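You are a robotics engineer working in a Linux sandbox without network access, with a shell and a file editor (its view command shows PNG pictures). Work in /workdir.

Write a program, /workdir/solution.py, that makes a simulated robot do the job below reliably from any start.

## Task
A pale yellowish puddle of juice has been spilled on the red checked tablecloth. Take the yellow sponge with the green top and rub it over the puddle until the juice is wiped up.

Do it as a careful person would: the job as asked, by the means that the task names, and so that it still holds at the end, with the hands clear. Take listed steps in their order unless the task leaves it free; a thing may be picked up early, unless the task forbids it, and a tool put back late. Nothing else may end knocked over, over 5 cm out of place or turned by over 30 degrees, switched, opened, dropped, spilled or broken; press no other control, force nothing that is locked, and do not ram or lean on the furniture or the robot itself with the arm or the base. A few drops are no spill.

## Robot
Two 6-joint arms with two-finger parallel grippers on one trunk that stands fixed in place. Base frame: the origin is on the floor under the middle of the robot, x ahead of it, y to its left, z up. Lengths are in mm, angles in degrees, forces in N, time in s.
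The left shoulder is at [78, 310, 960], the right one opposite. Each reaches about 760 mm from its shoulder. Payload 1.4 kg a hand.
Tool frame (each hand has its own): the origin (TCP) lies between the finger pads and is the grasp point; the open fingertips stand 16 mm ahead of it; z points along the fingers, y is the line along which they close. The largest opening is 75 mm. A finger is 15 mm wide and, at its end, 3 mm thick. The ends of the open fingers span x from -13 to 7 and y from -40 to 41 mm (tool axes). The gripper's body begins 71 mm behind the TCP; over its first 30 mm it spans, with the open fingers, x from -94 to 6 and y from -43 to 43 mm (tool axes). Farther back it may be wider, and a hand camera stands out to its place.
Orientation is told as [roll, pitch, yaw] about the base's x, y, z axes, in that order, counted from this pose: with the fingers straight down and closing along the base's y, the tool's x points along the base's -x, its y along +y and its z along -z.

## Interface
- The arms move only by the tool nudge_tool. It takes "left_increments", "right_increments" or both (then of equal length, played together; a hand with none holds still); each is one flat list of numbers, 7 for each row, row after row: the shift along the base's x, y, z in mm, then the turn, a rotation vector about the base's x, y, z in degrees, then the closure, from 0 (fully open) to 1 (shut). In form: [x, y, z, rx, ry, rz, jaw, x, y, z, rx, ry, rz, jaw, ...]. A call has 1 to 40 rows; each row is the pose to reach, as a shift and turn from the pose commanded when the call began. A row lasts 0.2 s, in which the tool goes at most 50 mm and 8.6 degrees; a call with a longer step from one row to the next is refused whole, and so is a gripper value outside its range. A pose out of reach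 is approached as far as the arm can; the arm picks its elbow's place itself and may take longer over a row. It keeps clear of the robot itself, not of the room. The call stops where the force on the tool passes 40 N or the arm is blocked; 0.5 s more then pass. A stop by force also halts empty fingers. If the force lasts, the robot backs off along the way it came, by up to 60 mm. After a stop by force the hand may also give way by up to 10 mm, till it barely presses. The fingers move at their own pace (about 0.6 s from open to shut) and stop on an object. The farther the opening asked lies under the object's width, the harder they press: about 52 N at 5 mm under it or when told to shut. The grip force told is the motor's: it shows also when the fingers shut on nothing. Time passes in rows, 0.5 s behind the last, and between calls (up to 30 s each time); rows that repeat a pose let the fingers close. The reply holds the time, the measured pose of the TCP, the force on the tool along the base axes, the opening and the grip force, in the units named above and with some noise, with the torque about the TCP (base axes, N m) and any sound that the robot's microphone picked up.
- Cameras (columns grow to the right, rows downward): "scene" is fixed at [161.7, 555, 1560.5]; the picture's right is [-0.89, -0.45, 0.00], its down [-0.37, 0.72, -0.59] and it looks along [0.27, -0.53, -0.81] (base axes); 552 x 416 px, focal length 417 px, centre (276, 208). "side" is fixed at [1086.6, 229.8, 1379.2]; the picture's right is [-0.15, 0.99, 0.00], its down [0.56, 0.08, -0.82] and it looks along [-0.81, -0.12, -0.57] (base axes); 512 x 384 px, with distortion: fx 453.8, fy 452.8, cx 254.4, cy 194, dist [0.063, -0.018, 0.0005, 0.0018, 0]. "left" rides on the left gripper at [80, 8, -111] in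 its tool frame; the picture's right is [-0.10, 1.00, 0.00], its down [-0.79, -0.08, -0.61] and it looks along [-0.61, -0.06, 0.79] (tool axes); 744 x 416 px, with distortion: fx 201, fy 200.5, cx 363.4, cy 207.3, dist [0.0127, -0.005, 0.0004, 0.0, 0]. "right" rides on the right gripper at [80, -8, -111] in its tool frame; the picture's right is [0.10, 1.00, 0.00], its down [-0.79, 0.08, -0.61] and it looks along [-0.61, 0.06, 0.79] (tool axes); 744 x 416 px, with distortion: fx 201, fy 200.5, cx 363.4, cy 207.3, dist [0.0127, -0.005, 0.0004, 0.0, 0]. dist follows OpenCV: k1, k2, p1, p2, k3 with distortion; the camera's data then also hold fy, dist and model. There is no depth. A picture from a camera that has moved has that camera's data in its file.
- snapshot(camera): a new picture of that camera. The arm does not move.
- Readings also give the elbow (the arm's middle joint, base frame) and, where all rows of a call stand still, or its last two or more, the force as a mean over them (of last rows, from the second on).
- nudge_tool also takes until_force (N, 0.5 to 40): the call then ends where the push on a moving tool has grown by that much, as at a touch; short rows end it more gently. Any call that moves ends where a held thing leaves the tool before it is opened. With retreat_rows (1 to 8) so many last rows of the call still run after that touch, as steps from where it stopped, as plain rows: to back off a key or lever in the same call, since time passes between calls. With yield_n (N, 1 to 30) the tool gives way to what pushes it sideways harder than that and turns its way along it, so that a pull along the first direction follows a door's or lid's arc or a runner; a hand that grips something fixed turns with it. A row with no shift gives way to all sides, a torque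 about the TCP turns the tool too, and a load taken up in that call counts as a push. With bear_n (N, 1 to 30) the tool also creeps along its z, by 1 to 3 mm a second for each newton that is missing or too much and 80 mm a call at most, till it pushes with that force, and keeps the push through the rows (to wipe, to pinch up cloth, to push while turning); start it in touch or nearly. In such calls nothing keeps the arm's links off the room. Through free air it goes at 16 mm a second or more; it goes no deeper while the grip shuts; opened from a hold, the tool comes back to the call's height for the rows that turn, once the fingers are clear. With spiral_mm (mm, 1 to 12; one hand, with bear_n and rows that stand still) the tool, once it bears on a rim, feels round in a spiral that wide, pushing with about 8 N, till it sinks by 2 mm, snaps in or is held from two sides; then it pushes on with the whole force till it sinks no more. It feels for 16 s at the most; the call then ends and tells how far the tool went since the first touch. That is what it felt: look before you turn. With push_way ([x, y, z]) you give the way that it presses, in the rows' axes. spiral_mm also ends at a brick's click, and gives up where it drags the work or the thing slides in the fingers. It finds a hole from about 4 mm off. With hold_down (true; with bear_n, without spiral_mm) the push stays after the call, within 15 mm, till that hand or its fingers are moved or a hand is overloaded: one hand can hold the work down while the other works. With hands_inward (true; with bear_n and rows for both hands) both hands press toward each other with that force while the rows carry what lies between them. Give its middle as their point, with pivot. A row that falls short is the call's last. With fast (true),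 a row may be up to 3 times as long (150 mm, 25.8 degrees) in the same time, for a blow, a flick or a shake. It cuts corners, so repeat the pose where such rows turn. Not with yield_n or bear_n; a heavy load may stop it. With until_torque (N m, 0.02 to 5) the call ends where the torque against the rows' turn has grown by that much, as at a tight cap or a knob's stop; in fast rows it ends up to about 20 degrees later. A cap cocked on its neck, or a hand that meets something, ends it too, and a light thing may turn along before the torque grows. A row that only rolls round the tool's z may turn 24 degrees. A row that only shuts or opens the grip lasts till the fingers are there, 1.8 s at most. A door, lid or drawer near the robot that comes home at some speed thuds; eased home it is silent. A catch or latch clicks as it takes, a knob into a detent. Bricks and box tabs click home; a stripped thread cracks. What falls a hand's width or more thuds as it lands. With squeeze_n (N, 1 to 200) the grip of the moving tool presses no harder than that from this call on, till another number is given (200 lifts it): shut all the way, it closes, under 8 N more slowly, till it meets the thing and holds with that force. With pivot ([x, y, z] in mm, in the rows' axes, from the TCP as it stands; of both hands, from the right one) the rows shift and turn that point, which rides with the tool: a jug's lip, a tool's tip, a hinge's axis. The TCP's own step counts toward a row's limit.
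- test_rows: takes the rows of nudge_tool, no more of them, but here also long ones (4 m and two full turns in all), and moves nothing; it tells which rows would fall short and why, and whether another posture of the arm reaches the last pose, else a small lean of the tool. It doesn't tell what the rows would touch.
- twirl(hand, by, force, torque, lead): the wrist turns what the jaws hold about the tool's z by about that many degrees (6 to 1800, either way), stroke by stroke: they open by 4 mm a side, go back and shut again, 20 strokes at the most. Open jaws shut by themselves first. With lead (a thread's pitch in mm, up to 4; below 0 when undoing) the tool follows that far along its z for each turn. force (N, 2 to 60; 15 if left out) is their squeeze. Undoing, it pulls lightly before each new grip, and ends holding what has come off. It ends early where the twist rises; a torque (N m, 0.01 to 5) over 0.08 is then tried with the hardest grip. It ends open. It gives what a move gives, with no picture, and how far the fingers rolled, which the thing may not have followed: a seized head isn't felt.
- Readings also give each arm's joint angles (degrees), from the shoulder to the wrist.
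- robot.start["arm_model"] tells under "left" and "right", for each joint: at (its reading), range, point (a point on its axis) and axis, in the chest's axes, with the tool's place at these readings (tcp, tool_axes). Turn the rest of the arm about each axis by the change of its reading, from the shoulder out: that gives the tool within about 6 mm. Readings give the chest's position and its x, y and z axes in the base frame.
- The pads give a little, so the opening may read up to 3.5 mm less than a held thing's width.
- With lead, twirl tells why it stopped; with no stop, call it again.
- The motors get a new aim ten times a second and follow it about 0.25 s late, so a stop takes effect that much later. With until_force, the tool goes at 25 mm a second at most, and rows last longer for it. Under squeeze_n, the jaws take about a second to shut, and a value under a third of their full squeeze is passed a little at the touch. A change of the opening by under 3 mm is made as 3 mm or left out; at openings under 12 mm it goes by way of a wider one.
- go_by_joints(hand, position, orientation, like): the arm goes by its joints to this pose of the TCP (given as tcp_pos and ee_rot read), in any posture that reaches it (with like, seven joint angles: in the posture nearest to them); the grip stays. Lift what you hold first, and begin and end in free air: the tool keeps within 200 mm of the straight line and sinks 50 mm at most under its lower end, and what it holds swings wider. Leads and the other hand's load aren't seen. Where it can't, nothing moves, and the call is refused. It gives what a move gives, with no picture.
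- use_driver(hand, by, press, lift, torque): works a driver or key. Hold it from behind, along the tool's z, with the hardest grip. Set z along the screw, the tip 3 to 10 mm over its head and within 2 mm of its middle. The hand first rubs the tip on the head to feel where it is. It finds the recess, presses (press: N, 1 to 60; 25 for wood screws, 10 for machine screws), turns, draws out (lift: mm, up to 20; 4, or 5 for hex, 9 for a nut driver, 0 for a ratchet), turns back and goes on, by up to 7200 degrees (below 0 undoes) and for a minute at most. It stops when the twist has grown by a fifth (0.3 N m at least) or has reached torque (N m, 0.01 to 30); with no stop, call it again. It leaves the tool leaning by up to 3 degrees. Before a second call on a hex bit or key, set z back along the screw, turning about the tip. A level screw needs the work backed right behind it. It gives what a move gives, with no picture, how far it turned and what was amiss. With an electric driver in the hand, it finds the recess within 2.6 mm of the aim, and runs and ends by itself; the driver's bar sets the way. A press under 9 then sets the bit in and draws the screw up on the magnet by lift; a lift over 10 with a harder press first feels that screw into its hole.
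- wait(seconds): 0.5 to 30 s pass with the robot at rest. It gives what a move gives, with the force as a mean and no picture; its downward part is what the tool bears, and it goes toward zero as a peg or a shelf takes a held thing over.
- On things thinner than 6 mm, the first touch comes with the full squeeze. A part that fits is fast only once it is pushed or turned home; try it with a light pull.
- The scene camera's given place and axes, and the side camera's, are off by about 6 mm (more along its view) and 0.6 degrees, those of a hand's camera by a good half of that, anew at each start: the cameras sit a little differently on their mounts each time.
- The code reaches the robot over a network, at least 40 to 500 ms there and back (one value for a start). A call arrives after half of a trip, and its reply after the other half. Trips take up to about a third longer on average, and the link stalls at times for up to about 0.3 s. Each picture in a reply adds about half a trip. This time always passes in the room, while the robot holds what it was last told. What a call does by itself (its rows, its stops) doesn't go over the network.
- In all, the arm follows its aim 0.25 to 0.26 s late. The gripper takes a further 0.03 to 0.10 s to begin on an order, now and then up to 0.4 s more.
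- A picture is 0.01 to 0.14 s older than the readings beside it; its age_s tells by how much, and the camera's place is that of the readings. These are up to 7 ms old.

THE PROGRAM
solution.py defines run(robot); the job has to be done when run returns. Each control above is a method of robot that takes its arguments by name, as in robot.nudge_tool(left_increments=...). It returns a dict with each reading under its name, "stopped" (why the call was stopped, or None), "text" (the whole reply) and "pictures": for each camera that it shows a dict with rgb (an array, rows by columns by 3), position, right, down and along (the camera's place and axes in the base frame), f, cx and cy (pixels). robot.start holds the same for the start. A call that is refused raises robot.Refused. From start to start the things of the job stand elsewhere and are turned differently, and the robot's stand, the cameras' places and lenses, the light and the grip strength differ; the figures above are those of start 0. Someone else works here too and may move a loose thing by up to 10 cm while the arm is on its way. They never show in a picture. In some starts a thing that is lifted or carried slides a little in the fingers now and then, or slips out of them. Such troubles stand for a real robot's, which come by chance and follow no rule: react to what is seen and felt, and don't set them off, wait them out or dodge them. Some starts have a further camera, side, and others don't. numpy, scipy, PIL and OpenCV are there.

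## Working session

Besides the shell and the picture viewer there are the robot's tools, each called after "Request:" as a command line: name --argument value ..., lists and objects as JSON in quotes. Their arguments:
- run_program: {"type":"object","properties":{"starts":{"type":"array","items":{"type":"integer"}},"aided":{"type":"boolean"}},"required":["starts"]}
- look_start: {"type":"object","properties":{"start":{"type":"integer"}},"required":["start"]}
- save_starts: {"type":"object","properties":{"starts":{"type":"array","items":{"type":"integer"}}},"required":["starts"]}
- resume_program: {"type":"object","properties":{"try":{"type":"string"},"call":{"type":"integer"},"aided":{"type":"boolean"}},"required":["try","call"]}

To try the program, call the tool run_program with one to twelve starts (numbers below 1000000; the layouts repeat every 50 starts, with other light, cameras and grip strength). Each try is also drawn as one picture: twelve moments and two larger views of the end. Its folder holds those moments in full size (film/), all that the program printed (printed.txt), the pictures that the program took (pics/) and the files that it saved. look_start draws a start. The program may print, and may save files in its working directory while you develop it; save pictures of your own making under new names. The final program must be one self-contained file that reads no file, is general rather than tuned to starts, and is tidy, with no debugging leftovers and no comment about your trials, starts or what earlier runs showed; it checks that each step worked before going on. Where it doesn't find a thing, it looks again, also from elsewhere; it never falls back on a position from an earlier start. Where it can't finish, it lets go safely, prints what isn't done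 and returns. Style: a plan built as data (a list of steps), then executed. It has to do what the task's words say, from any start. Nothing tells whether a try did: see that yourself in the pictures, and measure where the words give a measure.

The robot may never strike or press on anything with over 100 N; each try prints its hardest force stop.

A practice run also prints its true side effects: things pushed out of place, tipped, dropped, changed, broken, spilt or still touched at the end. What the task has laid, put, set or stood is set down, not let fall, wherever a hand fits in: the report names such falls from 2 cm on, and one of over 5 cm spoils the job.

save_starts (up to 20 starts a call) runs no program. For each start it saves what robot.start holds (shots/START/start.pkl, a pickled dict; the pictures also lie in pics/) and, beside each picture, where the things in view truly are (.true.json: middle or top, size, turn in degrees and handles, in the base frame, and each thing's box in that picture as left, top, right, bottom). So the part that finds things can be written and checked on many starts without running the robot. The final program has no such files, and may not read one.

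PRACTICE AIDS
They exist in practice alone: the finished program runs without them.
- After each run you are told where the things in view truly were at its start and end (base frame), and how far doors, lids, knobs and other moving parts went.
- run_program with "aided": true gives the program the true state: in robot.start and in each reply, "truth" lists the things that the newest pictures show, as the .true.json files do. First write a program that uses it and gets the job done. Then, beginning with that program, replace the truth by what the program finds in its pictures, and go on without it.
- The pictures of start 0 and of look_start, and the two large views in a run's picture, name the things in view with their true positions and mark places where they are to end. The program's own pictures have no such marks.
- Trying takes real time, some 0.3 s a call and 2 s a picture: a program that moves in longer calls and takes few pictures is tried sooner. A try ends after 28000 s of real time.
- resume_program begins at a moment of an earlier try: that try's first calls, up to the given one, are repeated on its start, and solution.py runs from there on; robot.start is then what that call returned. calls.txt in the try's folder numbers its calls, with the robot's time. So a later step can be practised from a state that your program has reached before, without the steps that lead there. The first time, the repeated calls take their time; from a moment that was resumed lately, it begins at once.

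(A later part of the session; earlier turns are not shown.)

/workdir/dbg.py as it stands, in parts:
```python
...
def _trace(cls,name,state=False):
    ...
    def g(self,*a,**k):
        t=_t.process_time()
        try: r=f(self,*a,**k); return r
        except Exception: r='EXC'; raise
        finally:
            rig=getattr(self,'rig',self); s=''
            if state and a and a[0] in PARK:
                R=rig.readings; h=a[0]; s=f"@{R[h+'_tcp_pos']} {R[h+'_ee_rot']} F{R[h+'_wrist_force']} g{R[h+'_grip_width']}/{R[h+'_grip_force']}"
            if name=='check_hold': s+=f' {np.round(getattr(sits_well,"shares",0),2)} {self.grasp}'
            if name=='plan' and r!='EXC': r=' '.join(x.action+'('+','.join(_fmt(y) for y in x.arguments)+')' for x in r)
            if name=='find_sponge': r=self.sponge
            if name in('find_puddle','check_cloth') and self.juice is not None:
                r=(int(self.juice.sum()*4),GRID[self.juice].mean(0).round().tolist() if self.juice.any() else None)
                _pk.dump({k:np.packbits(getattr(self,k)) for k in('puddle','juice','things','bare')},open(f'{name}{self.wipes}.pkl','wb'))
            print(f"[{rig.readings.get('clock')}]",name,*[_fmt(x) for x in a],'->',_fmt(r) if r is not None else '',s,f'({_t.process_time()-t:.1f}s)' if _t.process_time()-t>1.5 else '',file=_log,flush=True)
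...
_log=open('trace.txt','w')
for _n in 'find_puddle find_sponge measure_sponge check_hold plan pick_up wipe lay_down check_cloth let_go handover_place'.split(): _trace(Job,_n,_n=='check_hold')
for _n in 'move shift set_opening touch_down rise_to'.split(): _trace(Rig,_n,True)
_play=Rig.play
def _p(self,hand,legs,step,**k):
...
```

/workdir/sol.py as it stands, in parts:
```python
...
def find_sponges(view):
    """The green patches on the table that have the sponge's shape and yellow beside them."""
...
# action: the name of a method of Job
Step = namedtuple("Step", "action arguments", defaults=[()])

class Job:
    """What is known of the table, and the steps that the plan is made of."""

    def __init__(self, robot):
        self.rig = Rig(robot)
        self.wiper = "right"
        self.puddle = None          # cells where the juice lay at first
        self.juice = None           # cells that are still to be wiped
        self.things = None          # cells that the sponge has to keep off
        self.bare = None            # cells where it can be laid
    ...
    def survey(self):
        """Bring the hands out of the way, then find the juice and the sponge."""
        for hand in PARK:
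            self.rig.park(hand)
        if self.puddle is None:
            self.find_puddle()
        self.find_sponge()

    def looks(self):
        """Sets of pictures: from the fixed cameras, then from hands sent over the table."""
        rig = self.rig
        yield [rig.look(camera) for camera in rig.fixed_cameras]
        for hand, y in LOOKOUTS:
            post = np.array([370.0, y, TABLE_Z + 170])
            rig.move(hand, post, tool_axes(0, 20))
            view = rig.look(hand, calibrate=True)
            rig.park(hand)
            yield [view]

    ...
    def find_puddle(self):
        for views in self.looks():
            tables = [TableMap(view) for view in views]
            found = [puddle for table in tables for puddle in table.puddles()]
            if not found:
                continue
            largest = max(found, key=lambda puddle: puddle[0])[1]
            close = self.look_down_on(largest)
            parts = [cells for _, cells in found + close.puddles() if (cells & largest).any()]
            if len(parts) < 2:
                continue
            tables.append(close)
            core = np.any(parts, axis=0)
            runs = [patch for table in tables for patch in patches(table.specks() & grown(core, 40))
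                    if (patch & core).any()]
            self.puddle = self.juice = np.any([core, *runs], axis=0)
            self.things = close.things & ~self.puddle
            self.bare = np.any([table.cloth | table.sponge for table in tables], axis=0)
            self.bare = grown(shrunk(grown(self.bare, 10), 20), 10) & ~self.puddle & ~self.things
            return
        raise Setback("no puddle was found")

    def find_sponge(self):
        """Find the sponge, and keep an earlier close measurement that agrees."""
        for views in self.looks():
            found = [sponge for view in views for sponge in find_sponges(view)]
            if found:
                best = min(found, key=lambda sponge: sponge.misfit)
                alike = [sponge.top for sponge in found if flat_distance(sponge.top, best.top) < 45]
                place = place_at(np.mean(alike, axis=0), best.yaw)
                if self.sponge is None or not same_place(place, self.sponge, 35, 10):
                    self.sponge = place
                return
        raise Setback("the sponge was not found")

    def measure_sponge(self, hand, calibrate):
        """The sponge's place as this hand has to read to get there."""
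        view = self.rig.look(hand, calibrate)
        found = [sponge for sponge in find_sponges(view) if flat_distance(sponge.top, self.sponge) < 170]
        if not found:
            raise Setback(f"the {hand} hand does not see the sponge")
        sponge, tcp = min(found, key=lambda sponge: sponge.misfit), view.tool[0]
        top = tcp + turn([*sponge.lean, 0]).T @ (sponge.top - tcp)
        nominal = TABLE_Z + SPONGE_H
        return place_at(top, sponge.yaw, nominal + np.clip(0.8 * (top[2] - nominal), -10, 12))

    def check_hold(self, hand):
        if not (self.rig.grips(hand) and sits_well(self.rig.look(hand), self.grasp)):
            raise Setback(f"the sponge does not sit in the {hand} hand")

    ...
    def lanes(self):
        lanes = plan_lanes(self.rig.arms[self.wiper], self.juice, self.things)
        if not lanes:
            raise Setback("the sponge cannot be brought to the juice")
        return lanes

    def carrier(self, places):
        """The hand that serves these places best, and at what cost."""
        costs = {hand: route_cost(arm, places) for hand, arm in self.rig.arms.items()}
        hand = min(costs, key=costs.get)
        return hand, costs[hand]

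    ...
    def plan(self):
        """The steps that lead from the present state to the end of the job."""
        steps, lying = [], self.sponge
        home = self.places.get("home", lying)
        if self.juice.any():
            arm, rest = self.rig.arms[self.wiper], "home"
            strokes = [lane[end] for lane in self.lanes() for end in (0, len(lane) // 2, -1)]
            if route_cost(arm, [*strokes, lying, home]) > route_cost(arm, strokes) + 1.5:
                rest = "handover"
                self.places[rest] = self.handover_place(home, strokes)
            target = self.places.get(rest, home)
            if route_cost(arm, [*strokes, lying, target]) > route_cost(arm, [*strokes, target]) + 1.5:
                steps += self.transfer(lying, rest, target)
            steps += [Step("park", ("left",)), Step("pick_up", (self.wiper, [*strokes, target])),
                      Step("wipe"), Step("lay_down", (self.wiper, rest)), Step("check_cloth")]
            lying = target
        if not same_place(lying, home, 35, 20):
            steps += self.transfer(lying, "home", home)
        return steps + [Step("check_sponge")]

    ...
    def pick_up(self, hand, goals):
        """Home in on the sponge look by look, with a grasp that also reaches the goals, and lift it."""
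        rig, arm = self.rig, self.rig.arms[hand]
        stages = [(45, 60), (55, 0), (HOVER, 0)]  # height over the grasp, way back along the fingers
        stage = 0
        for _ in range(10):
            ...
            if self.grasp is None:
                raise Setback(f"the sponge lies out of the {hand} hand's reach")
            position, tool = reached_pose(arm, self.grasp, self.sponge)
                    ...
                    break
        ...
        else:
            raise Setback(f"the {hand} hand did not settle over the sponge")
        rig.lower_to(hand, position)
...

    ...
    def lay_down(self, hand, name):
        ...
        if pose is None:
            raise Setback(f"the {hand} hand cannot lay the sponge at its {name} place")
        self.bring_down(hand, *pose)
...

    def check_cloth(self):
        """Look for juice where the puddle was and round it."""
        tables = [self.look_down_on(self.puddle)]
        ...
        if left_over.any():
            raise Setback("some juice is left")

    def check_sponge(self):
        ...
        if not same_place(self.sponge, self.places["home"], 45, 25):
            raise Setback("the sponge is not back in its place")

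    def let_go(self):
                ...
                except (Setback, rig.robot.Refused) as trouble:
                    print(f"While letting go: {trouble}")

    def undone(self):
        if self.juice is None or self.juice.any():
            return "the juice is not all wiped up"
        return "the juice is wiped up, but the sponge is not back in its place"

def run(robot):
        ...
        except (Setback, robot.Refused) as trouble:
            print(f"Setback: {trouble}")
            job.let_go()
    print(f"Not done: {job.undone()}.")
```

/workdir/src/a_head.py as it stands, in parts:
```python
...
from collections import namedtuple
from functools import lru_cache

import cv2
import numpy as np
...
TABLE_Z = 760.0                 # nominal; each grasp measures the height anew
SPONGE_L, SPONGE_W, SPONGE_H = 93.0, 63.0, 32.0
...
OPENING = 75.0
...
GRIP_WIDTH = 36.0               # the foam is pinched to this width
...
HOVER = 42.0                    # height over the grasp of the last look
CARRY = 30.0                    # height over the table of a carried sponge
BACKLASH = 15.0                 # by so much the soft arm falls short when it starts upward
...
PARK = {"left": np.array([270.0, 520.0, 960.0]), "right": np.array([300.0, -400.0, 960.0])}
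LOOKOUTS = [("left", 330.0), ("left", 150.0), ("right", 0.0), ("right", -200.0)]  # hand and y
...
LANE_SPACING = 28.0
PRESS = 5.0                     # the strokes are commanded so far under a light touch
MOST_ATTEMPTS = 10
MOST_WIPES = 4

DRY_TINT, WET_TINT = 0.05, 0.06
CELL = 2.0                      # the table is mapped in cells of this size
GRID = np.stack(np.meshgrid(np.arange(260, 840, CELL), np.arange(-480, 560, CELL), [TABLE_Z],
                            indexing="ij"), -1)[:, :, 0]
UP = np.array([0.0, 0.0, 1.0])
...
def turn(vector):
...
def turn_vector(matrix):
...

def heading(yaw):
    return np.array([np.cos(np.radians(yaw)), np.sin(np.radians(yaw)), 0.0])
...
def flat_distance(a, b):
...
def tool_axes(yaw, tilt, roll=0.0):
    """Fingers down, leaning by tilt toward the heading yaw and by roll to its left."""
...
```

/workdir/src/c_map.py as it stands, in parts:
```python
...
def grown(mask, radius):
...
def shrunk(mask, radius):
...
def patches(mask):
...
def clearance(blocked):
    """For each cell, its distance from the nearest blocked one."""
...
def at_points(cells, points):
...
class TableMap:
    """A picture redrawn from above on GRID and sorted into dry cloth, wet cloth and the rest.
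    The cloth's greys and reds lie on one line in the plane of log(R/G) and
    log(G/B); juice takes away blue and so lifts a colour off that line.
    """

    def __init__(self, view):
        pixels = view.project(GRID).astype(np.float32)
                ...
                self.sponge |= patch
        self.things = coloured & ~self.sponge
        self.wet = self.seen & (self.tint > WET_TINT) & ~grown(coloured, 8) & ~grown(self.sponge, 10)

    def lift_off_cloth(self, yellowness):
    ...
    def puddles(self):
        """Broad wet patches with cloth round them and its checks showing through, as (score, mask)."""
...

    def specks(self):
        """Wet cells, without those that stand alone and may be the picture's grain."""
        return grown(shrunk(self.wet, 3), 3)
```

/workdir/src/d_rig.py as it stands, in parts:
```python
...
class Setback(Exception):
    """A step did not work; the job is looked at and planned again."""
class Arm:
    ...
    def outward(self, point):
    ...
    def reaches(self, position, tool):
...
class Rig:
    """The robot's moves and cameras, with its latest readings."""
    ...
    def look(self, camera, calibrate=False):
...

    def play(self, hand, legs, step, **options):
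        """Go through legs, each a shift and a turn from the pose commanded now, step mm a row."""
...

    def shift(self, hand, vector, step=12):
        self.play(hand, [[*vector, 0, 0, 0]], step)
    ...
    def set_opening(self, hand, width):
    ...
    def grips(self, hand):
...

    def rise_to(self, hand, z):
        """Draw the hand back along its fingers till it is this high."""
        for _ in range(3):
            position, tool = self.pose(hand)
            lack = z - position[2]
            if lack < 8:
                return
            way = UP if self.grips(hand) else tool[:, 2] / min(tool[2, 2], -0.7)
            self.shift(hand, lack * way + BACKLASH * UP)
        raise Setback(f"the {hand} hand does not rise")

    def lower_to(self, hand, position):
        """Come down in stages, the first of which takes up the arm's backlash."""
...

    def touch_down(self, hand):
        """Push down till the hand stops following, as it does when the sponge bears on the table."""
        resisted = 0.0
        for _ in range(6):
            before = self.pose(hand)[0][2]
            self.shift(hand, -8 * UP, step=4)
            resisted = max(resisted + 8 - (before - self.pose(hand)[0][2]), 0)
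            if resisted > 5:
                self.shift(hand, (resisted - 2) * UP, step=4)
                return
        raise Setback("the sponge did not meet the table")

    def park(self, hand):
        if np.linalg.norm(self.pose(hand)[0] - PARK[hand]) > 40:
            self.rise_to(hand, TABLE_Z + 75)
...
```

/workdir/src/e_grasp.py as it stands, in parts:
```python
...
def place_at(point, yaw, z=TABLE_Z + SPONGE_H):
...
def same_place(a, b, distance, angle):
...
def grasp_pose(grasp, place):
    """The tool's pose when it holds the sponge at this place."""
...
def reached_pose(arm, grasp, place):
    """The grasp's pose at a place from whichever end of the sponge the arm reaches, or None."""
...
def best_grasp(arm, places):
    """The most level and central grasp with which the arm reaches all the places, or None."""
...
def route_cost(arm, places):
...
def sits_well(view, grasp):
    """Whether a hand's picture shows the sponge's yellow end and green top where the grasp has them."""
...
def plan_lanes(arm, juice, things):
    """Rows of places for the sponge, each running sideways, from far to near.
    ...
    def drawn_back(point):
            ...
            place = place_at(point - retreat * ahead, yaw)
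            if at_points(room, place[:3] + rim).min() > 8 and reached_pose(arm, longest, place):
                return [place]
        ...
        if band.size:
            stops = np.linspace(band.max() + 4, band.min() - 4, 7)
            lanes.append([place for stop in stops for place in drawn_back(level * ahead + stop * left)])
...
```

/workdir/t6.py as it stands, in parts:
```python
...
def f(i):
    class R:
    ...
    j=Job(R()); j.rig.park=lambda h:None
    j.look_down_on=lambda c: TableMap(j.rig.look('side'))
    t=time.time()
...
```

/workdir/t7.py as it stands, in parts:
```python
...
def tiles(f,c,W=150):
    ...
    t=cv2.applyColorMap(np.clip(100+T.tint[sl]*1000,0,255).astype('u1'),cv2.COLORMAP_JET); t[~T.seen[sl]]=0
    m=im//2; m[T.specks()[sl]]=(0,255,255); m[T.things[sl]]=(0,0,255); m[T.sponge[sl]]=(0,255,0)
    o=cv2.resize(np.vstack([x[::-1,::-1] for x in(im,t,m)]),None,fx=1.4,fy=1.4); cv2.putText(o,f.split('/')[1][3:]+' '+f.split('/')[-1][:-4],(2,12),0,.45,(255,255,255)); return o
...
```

View /workdir/m.png

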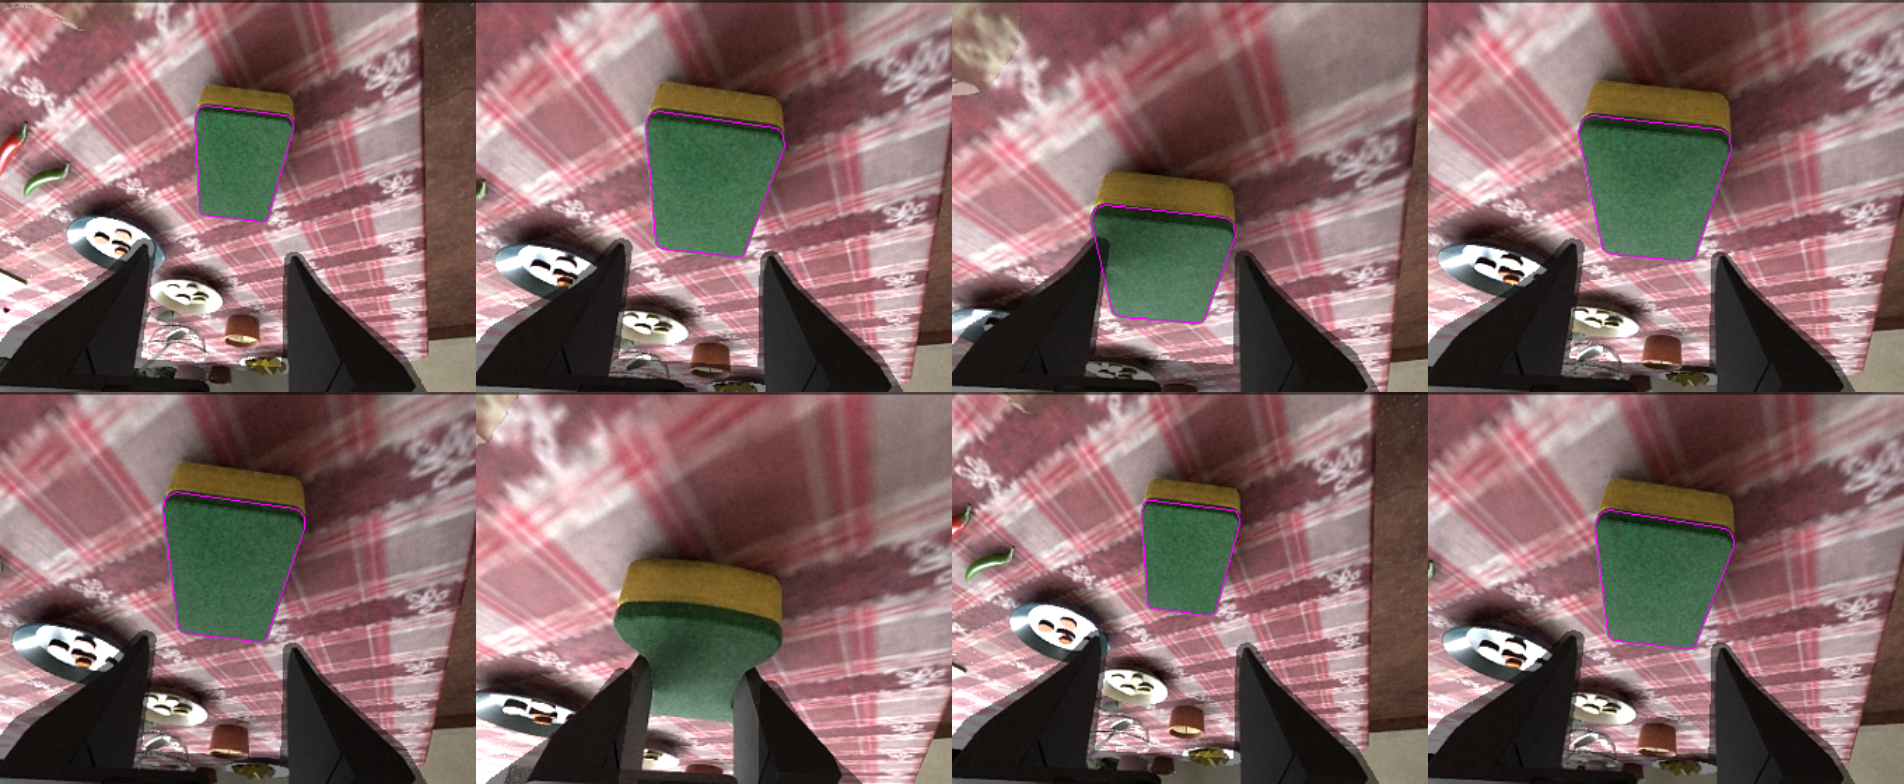

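```bash
cd /workdir && python3 - <<'E'
p='src/c_map.py'; s=open(p).read()
s=s.replace('''        self.things = coloured & ~self.sponge
        self.wet = self.seen & (self.tint > WET_TINT) & ~grown(coloured, 8) & ~grown(self.sponge, 10)
''','''        tinted = self.seen & (self.tint > WET_TINT)
        self.wet = tinted & ~grown(coloured, 8) & ~grown(self.sponge, 10)
        glow = grown(self.sponge, SPONGE_GLOW)
        self.specks = grown(shrunk(self.wet & ~glow, 3), 3)
        self.marks = (coloured & ~self.sponge) | grown(shrunk(tinted & ~glow, 2), 2)
''')
s=s[:s.index("\n    def specks")]
s=s.replace('''    log(G/B); juice takes away blue and so lifts a colour off that line.
''','''    log(G/B); juice takes away blue and so lifts a colour off that line.
    specks are the wet cells that stand out from the picture's grain; marks
    are all coloured cells but the sponge's.
''')
open(p,'w').write(s)

p='src/a_head.py'; s=open(p).read()
s=s.replace("PRESS = 5.0                     # the strokes are commanded so far under a light touch\n",
"THING_CLEARANCE = 12.0          # from the wiping sponge to other things\nDRAG = (12.0, 32.0)             # the hand trails its command by this much when it rubs lightly\n")
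s=s.replace("DRY_TINT, WET_TINT = 0.05, 0.06\n","DRY_TINT, WET_TINT = 0.05, 0.06\nSPONGE_GLOW = 38.0              # the foam tints the cloth this far round it\n")
s=s.replace("MOST_ATTEMPTS = 10","MOST_ATTEMPTS = 14")
open(p,'w').write(s)

p='src/d_rig.py'; s=open(p).read()
old=s[s.index("    def play("):s.index("    def shift(")]
new='''    def send(self, hand, legs, step):
        """Go through legs, step mm a row; tell why the arm stopped, if it did."""
        rows, last = [], np.zeros(6)
        for leg in legs:
            length, angle = np.linalg.norm((leg - last).reshape(2, 3), axis=1)
            count = int(np.ceil(max(length / step, angle / 6, 1)))
            rows.extend(np.linspace(last, leg, count + 1)[1:])
            last = leg
        done, closure = np.zeros(6), 1 - self.opening[hand] / OPENING
        for first in range(0, len(rows), 40):
            part = rows[first:first + 40]
            flat = [float(value) for row in part for value in (*remainder(row, done), closure)]
            self.readings = self.robot.nudge_tool(**{hand + "_increments": flat})
            if self.readings["stopped"]:
                break
            done = part[-1]
        return self.readings["stopped"]

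    def play(self, hand, legs, step):
        """Go through legs, each a shift and a turn from the pose commanded now.

        Foam that gives between the fingers can be reported as lost, so the
        move goes on as long as the grip force shows that it is still there.
        """
        legs = np.array(legs, float)
        for _ in range(4):
            position, tool = self.pose(hand)
            stopped = self.send(hand, legs, step)
            if not stopped:
                return
            if not ("left the tool" in stopped and self.grips(hand)):
                break
            here, axes = self.pose(hand)
            legs = [remainder(leg, np.r_[here - position, turn_vector(axes @ tool.T)]) for leg in legs]
        raise Setback(f"the {hand} arm {stopped}")

'''
s=s.replace(old,new)
old=s[s.index("    def rise_to"):s.index("    def lower_to")]
new='''    def rise_to(self, hand, z):
        """Lift the sponge, or draw the empty hand back along its fingers, till it is this high."""
        for _ in range(4):
            position, tool = self.pose(hand)
            lack = z - position[2]
            if lack < 8:
                return
            way = UP if self.grips(hand) else tool[:, 2] / min(tool[2, 2], -0.7)
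            self.shift(hand, lack * way + BACKLASH * UP)
        raise Setback(f"the {hand} hand does not rise")

'''
s=s.replace(old,new)
s=s.replace('''"""Push down till the hand stops following, as it does when the sponge bears on the table."""''','''"""Push down till the hand stops following, then ease off so that the sponge just touches."""''')
open(p,'w').write(s)

p='src/a_head.py'; s=open(p).read()
s=s.replace('''def heading(''','''def remainder(move, done):
    """What is left of a move (a shift and a turn vector) after part of it is done."""
    return np.r_[move[:3] - done[:3], turn_vector(turn(move[3:]) @ turn(done[3:]).T)]


def heading(''')
open(p,'w').write(s)

p='src/e_grasp.py'; s=open(p).read()
s=s.replace("np.linspace(band.max() + 4, band.min() - 4, 7)","np.linspace(band.max() + 10, band.min() - 10, 7)").replace(".min() > 8 and",".min() > THING_CLEARANCE and")
open(p,'w').write(s)
E
cat > src/f_job.py <<'E'


# --------------------------------------------------------------------- job

# action: the name of a method of Job
Step = namedtuple("Step", "action arguments", defaults=[()])


class Job:
    """What is known of the table, and the steps that the plan is made of."""

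    def __init__(self, robot):
        self.rig = Rig(robot)
        self.wiper = None           # the hand nearest to the puddle
        self.puddle = None          # cells where the juice lay at first
        self.juice = None           # cells that are still to be wiped
        self.things = None          # cells that the sponge has to keep off
        self.bare = None            # cells where it can be laid
        self.sponge = None          # where it lay when it was last seen
        self.places = {}            # "home", where it was first taken from, and "handover"
        self.grasp = None
        self.wipes = 0

    # Looking

    def survey(self):
        """Bring the hands out of the way, then find the juice and the sponge."""
        for hand in PARK:
            self.rig.park(hand)
        if self.puddle is None:
            self.find_puddle()
        self.find_sponge()

    def looks(self):
        """Sets of pictures: from the fixed cameras, then from hands sent over the table."""
        rig = self.rig
        yield [rig.look(camera) for camera in rig.fixed_cameras]
        for hand, y in LOOKOUTS:
            rig.move(hand, np.array([370.0, y, TABLE_Z + 170]), tool_axes(0, 20))
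            view = rig.look(hand, calibrate=True)
            rig.park(hand)
            yield [view]

    def look_down_on(self, cells):
        """Map these cells from close by with the empty wiping hand, if it gets there."""
        rig, hand, middle = self.rig, self.wiper, GRID[cells].mean(0)
        yaw = rig.arms[hand].outward(middle)
        for tilt, short in ((20, 25), (25, 25), (30, 35), (35, 50), (35, 80)):
            position, tool = middle - short * heading(yaw) + 105 * UP, tool_axes(yaw, tilt)
            if rig.arms[hand].reaches(position, tool):
                rig.move(hand, position, tool)
                view = rig.look(hand, calibrate=True)
                rig.park(hand)
                return [TableMap(view)]
        return []

    def find_puddle(self):
        """Find a puddle that two pictures agree on, and map the table round it."""
        tables = []
        for views in self.looks():
            tables += [TableMap(view) for view in views]
            found = [puddle for table in tables for puddle in table.puddles()]
            if not found:
                continue
            largest = max(found, key=lambda puddle: puddle[0])[1]
            middle = GRID[largest].mean(0)
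            self.wiper = min(PARK, key=lambda hand: flat_distance(self.rig.arms[hand].points[0], middle))
            tables += self.look_down_on(largest)
            parts = [cells for table in tables for _, cells in table.puddles() if (cells & largest).any()]
            if len(parts) > 1:
                self.map_table(tables, np.any(parts, axis=0))
                return
        raise Setback("no puddle was found")

    def map_table(self, tables, core):
        runs = [patch for table in tables for patch in patches(table.specks & grown(core, 36))
                if (patch & core).any()]
        self.puddle = self.juice = np.any([core, *runs], axis=0)
        self.things = np.any([table.marks for table in tables], axis=0) & ~grown(self.puddle, 16)
        cloth = np.any([table.cloth | table.sponge for table in tables], axis=0)
        self.bare = grown(shrunk(grown(cloth, 10), 20), 10) & ~self.puddle & ~self.things

    def find_sponge(self):
        """Find the sponge, and keep an earlier close measurement that agrees."""
        for views in self.looks():
            found = [sponge for view in views for sponge in find_sponges(view)]
            if found:
                best = min(found, key=lambda sponge: sponge.misfit)
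                alike = [sponge.top for sponge in found if flat_distance(sponge.top, best.top) < 45]
                place = place_at(np.mean(alike, axis=0), best.yaw)
                if self.sponge is None or not same_place(place, self.sponge, 35, 10):
                    self.sponge = place
                return
        raise Setback("the sponge was not found")

    def measure_sponge(self, hand, calibrate=False):
        """The sponge's place as this hand has to read to get there."""
        view = self.rig.look(hand, calibrate)
        found = [sponge for sponge in find_sponges(view) if flat_distance(sponge.top, self.sponge) < 170]
        if not found:
            raise Setback(f"the {hand} hand does not see the sponge")
        sponge, tcp = min(found, key=lambda sponge: sponge.misfit), view.tool[0]
        top = tcp + turn([*sponge.lean, 0]).T @ (sponge.top - tcp)
        nominal = TABLE_Z + SPONGE_H
        return place_at(top, sponge.yaw, nominal + np.clip(0.8 * (top[2] - nominal), -10, 12))

    def check_hold(self, hand):
        if not (self.rig.grips(hand) and sits_well(self.rig.look(hand), self.grasp)):
            raise Setback(f"the sponge does not sit in the {hand} hand")

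    # Planning

    def lanes(self):
        lanes = plan_lanes(self.rig.arms[self.wiper], self.juice, self.things)
        if not lanes:
            raise Setback("the sponge cannot be brought to the juice")
        return lanes

    def carrier(self, places):
        """The hand that serves these places best, and at what cost."""
        costs = {hand: route_cost(arm, places) for hand, arm in self.rig.arms.items()}
        hand = min(costs, key=costs.get)
        return hand, costs[hand]

    def handover_place(self, home, strokes):
        """A place on bare cloth beside the puddle that suits both the wiping hand and a carrier."""
        arm, middle = self.rig.arms[self.wiper], GRID[self.puddle].mean(0)
        side = -np.sign(arm.points[0, 1])
        room = clearance(~self.bare)
        best, least = None, np.inf
        for nearer, aside, yaw in product((10, 35, 60, 85), (130, 160, 190, 220), (-15, 10, 35)):
            place = place_at(middle + [-nearer, side * aside, 0], side * yaw)
            space = at_points(room, np.array([place]))[0]
            cost = route_cost(arm, [*strokes, place]) if space > 62 else np.inf
            cost += (max(100 - space, 0) / 25) ** 2
            if cost < least:
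                cost += self.carrier([home, self.sponge, place])[1]
            if cost < least:
                best, least = place, cost
        return best

    def fetch(self, hand, goals):
        idle, = set(PARK) - {hand}
        return [Step("park", (idle,)), Step("pick_up", (hand, goals))]

    def transfer(self, source, name, target):
        hand, _ = self.carrier([source, target])
        return self.fetch(hand, [target]) + [Step("lay_down", (hand, name))]

    def plan(self):
        """The steps that lead from the present state to the end of the job."""
        steps, lying = [], self.sponge
        home = self.places.get("home", lying)
        if self.juice.any() and self.wipes < MOST_WIPES:
            arm, rest, target = self.rig.arms[self.wiper], "home", home
            strokes = [lane[end] for lane in self.lanes() for end in (0, len(lane) // 2, -1)]
            if route_cost(arm, [*strokes, lying, home]) > route_cost(arm, strokes) + 1.5:
                handover = self.handover_place(home, strokes)
                if handover is not None:
                    rest, target = "handover", handover
                    self.places[rest] = target
            if route_cost(arm, [*strokes, lying, target]) > route_cost(arm, [*strokes, target]) + 1.5:
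                steps += self.transfer(lying, rest, target)
            steps += self.fetch(self.wiper, [*strokes, target])
            steps += [Step("wipe"), Step("lay_down", (self.wiper, rest)), Step("check_cloth")]
            lying = target
        if not same_place(lying, home, 30, 18):
            steps += self.transfer(lying, "home", home)
        return steps + [Step("park", (hand,)) for hand in PARK]

    # Steps

    def park(self, hand):
        self.rig.park(hand)

    def hover(self, hand, goals):
        """Home in on the sponge, look by look, for a grasp that also reaches the goals; give its pose."""
        rig, arm = self.rig, self.rig.arms[hand]
        stages = [(45, 60), (58, 0), (HOVER, 0)]  # height over the grasp, way back along the fingers
        stage, steady = 0, False
        for _ in range(12):
            self.grasp = best_grasp(arm, [self.sponge, *goals])
            if self.grasp is None:
                raise Setback(f"the sponge lies out of the {hand} hand's reach")
            position, tool = reached_pose(arm, self.grasp, self.sponge)
            here, axes = rig.pose(hand)
            askew = np.linalg.norm(turn_vector(tool @ axes.T))
            if stage == len(stages) and steady and flat_distance(here, position) < 12 and askew < 4:
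                return position
            stage = 0 if askew > 20 else min(stage, len(stages) - 1)
            height, behind = stages[stage]
            rig.move(hand, position + height * UP - behind * tool[:, 2], tool, step=12 if stage else 25)
            expected, self.sponge = self.sponge, self.measure_sponge(hand, calibrate=stage == 0)
            steady = same_place(self.sponge, expected, 5, 4) and abs(self.sponge.z - expected.z) < 4
            stage = stage + 1 if same_place(self.sponge, expected, 20 if stage else 50, 15) else 0
        raise Setback(f"the {hand} hand did not settle over the sponge")

    def pick_up(self, hand, goals):
        position = self.hover(hand, goals)
        self.places.setdefault("home", self.sponge)
        self.rig.lower_to(hand, position)
        self.rig.set_opening(hand, GRIP_WIDTH)
        self.check_hold(hand)
        self.lift(hand)

    def lift(self, hand):
        self.rig.rise_to(hand, self.rig.pose(hand)[0][2] + CARRY)
        self.check_hold(hand)

    def bring_down(self, hand, position, tool):
        self.rig.move(hand, position + CARRY * UP, tool, step=15)
        self.check_hold(hand)
        self.rig.move(hand, position + 14 * UP, step=8)
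        self.rig.move(hand, position + 6 * UP, step=6)
        self.rig.touch_down(hand)

    def wipe(self):
        """Rub to and fro along the lanes, toward the robot and out again, with a light, even drag."""
        rig, hand, lanes = self.rig, self.wiper, self.lanes()
        self.bring_down(hand, *grasp_pose(self.grasp, lanes[0][0]))
        sent = rig.pose(hand)[0]
        for count, lane in enumerate(lanes + lanes[::-1]):
            points = [grasp_pose(self.grasp, place)[0] for place in lane[::-1 if count % 2 else 1]]
            rig.play(hand, [[*(point - sent)[:2], 0, 0, 0, 0] for point in points], step=12)
            sent = points[-1]
            self.check_hold(hand)
            trail = flat_distance(rig.pose(hand)[0], sent)
            if not DRAG[0] < trail < DRAG[1]:
                rig.shift(hand, (4 if trail > DRAG[0] else -3) * UP)
        self.wipes += 1
        self.lift(hand)

    def lay_down(self, hand, name):
        place = self.places[name]
        pose = reached_pose(self.rig.arms[hand], self.grasp, place)
        if pose is None:
            raise Setback(f"the {hand} hand cannot lay the sponge at its {name} place")
        self.bring_down(hand, *pose)
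        self.rig.set_opening(hand, OPENING)
        self.sponge = place
        self.rig.rise_to(hand, TABLE_Z + 90)
        self.sponge = self.measure_sponge(hand)
        if not same_place(self.sponge, place, 30, 18):
            raise Setback(f"the sponge does not lie at its {name} place")

    def check_cloth(self):
        """Look for juice where the puddle was and round it."""
        tables = self.look_down_on(self.puddle)
        tables += [TableMap(self.rig.look(camera)) for camera in self.rig.fixed_cameras]
        watched = grown(self.puddle, 50) & ~grown(self.things, 14)
        self.juice = np.any([table.specks for table in tables], axis=0) & watched
        if self.juice.any():
            raise Setback("some juice is left")

    # Giving up a step, or the job

    def let_go(self):
        """Set the sponge down where it is, if it is held, and take the hands away."""
        rig = self.rig
        for hand in PARK:
            moves = [(rig.touch_down, ())] if rig.grips(hand) else []
            if rig.opening[hand] < OPENING:
                moves.append((rig.set_opening, (OPENING,)))
            for move, arguments in moves + [(rig.park, ())]:
                try:
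                    move(hand, *arguments)
                except (Setback, rig.robot.Refused) as trouble:
                    print(f"While letting go: {trouble}")

    def undone(self):
        left = []
        if self.juice is None or self.juice.any():
            left.append("the juice is not all wiped up")
        if "home" in self.places and not same_place(self.sponge, self.places["home"], 30, 18):
            left.append("the sponge is not back in its place")
        return left


def run(robot):
    job = Job(robot)
    for _ in range(MOST_ATTEMPTS):
        try:
            job.survey()
            for step in job.plan():
                getattr(job, step.action)(*step.arguments)
            break
        except (Setback, robot.Refused) as trouble:
            print(f"Setback: {trouble}")
            job.let_go()
    undone = job.undone()
    print("Not done: " + "; ".join(undone) if undone else "Done: the juice is wiped up and the sponge is put back")
E
python3 - <<'E'
p='/workdir/src/a_head.py'; s=open(p).read()
s=s.replace("from functools import lru_cache\n","from functools import lru_cache\nfrom itertools import product\n"); open(p,'w').write(s)
p='/workdir/src/d_rig.py'; s=open(p).read()
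old=s[s.index("    def touch_down"):s.index("    def park")]
new='''    def touch_down(self, hand):
        """Push down till the hand stops following, then ease off so that the sponge just touches."""
        resisted = 0.0
        for _ in range(14):
            before = self.pose(hand)[0][2]
            self.shift(hand, -8 * UP, step=4)
            z = self.pose(hand)[0][2]
            resisted = max(resisted + 8 - (before - z), 0)
            if resisted > (5 if z < TABLE_Z + SPONGE_H + 10 else 35):
                self.shift(hand, (resisted - 2) * UP, step=4)
                return
        raise Setback("the sponge did not meet the table")

'''
s=s.replace(old,new); open(p,'w').write(s)
p='/workdir/t6.py'; s=open(p).read()
s=s.replace("lambda c: TableMap(j.rig.look('side'))","lambda c: [TableMap(j.rig.look('side'))]").replace("Pool(4)","Pool(2)"); open(p,'w').write(s)
p='/workdir/t7.py'; s=open(p).read()
s=s.replace("m[T.specks()[sl]]=(0,255,255); m[T.things[sl]]=(0,0,255);","m[T.marks[sl]]=(0,0,255); m[T.specks[sl]]=(0,255,255);"); open(p,'w').write(s)
p='/workdir/dbg.py'; s=open(p).read()
s=s[:s.index("_play=Rig.play")]+'''_send=Rig.send
def _p(self,hand,legs,step):
    r=_send(self,hand,legs,step); R=self.readings
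    if len(legs)>1: print('   stroke',R[hand+'_tcp_pos'],R[hand+'_ee_rot'],R[hand+'_wrist_force'],R[hand+'_grip_width'],R[hand+'_grip_force'],file=_log,flush=True)
    extra=[l for l in R['text'].split('\\n') if not l.startswith(('left_','right_','chest','clock','left joints','right joints'))]
    if extra: print('   TEXT',extra,R[hand+'_grip_width'],R[hand+'_grip_force'],file=_log,flush=True)
    return r
Rig.send=_p
'''
open(p,'w').write(s)
E
./build.sh; OMP_NUM_THREADS=1 python3 t6.py
```

```text
0 pud [ 543. -156.] sp [519.   2. 792.  54.] ho 0 ['right(20, 0, 0)'] lanes 4 t 0.8 0.3
1 pud [499. -95.] sp [417. 227. 792. -49.] ho [489.  65. 792.  35.] ['left(10, 0, 0)', 'right(20, 0, 0)', 'left(10, 0, 0)'] lanes 4 t 0.7 8.6
2 pud [ 488. -140.] sp [434. 196. 792.  13.] ho [478.  20. 792. -15.] ['left(10, 0, 0)', 'right(20, 0, 0)', 'left(10, 0, 0)'] lanes 3 t 0.7 2.4
3 pud [ 483. -103.] sp [439. 138. 792.  11.] ho 0 ['right(30, 0, 0)'] lanes 3 t 0.8 0.5
4 pud [547. -46.] sp [563. 102. 792.  19.] ho 0 ['right(40, 4, 0)'] lanes 4 t 0.8 1.1
5 pud [593. -97.] sp [625.  51. 792. -11.] ho 0 ['rightNone'] lanes 3 t 0.7 5.4
6 pud [546. -51.] sp [455.  56. 792.  61.] ho 0 ['right(35, 0, 0)'] lanes 4 t 0.7 0.5
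7 pud [ 591. -155.] sp [644.  11. 792.   4.] ho [581.   5. 792.  35.] ['left(40, -8, 8)', 'right(30, 0, 0)', 'left(40, -8, 8)'] lanes 4 t 0.7 5.9
8 pud [ 503. -154.] sp [509.  68. 792.  -1.] ho 0 ['right(30, 0, 0)'] lanes 3 t 0.6 0.5
9 pud [ 541. -154.] sp [541. 244. 792. -76.] ho 0 ['rightNone'] lanes 3 t 0.6 4.9
10 pud [ 541. -100.] sp [530. 277. 792.  54.] ho [506.  60. 792.  10.] ['left(10, 0, 0)', 'right(25, 0, 0)', 'left(10, 0, 0)'] lanes 3 t 0.7 9.3
11 pud [500. -53.] sp [535.  74. 792. -51.] ho [465. 107. 792.  35.] ['left(20, 0, 0)', 'right(25, 0, 0)', 'left(20, 0, 0)'] lanes 4 t 0.8 10.9
12 pud [548. -60.] sp [556. 271. 792.  -2.] ho [488.  70. 792.  10.] ['left(10, 0, 0)', 'right(25, 0, 0)', 'left(10, 0, 0)'] lanes 3 t 0.6 4.6
13 pud [ 542. -103.] sp [479. 142. 792. -27.] ho [507.  57. 792.  10.] ['left(10, 0, 0)', 'right(25, 0, 0)', 'left(10, 0, 0)'] lanes 3 t 0.5 9.0
14 pud [594. -97.] sp [563.  73. 792. -59.] ho [559.  63. 792.  10.] ['left(20, 0, 0)', 'right(35, 0, 0)', 'left(20, 0, 0)'] lanes 4 t 0.6 6.1
15 pud [ 492. -109.] sp [448.  52. 792.   2.] ho 0 ['right(20, 0, 0)'] lanes 3 t 0.6 0.3
16 pud [ 548. -160.] sp [477.  13. 792. -12.] ho 0 ['right(20, 0, 0)'] lanes 3 t 0.7 0.3
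17 pud [487. -99.] sp [526. 201. 792.  74.] ho [452.  61. 792. -15.] ['left(10, 0, 0)', 'right(20, 0, 0)', 'left(10, 0, 0)'] lanes 3 t 0.7 7.3
18 pud [538. -98.] sp [497. 279. 792.  57.] ho [503.  62. 792.  10.] ['left(10, 0, 0)', 'right(25, 0, 0)', 'left(10, 0, 0)'] lanes 3 t 0.7 8.6
19 pud [494. -97.] sp [459.  68. 792.  65.] ho 0 ['right(20, 0, 0)'] lanes 4 t 0.8 0.4
20 pud [541. -50.] sp [586. 222. 792.  48.] ho [506. 110. 792.  35.] ['left(20, 0, 0)', 'right(30, 0, 0)', 'left(20, 0, 0)'] lanes 3 t 0.7 9.7
21 pud [543. -59.] sp [463. 378. 792.  54.] ho [508. 101. 792.  35.] ['left(10, 0, 0)', 'right(30, 0, 0)', 'left(10, 0, 0)'] lanes 3 t 0.8 7.9
22 pud [ 544. -101.] sp [445. 164. 792. -22.] ho [509.  59. 792.  10.] ['left(10, 0, 0)', 'right(25, 0, 0)', 'left(10, 0, 0)'] lanes 3 t 0.6 8.6
23 pud [591. -50.] sp [608. 171. 792. -26.] ho [556. 110. 792.  35.] ['left(25, 0, 0)', 'right(40, 0, 0)', 'left(25, 0, 0)'] lanes 3 t 0.6 6.1
24 pud [577. -51.] sp [617. 233. 792.  64.] ho [567. 109. 792.  35.] ['left(30, -4, 0)', 'right(40, 0, 0)', 'left(30, -4, 0)'] lanes 4 t 0.7 6.3
25 pud [595. -99.] sp [636. 300. 792.   1.] ho [560.  61. 792.  10.] ['left(25, 0, 0)', 'right(35, 0, 0)', 'left(25, 0, 0)'] lanes 3 t 0.6 6.7
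26 pud [540. -50.] sp [434. 118. 792. -83.] ho 0 ['right(30, 0, 0)'] lanes 3 t 0.7 0.3
27 pud [ 596. -155.] sp [608. -25. 792.  22.] ho 0 ['right(35, 0, 0)'] lanes 4 t 0.7 0.3
28 pud [589. -56.] sp [512. 240. 792.  33.] ho [554. 104. 792.  35.] ['left(20, 0, 0)', 'right(40, 0, 0)', 'left(20, 0, 0)'] lanes 3 t 0.6 5.7
29 pud [ 539. -109.] sp [552. 191. 792. -43.] ho [529.  51. 792.  35.] ['left(20, 0, 0)', 'right(25, 0, 0)', 'left(20, 0, 0)'] lanes 3 t 0.5 7.1
```

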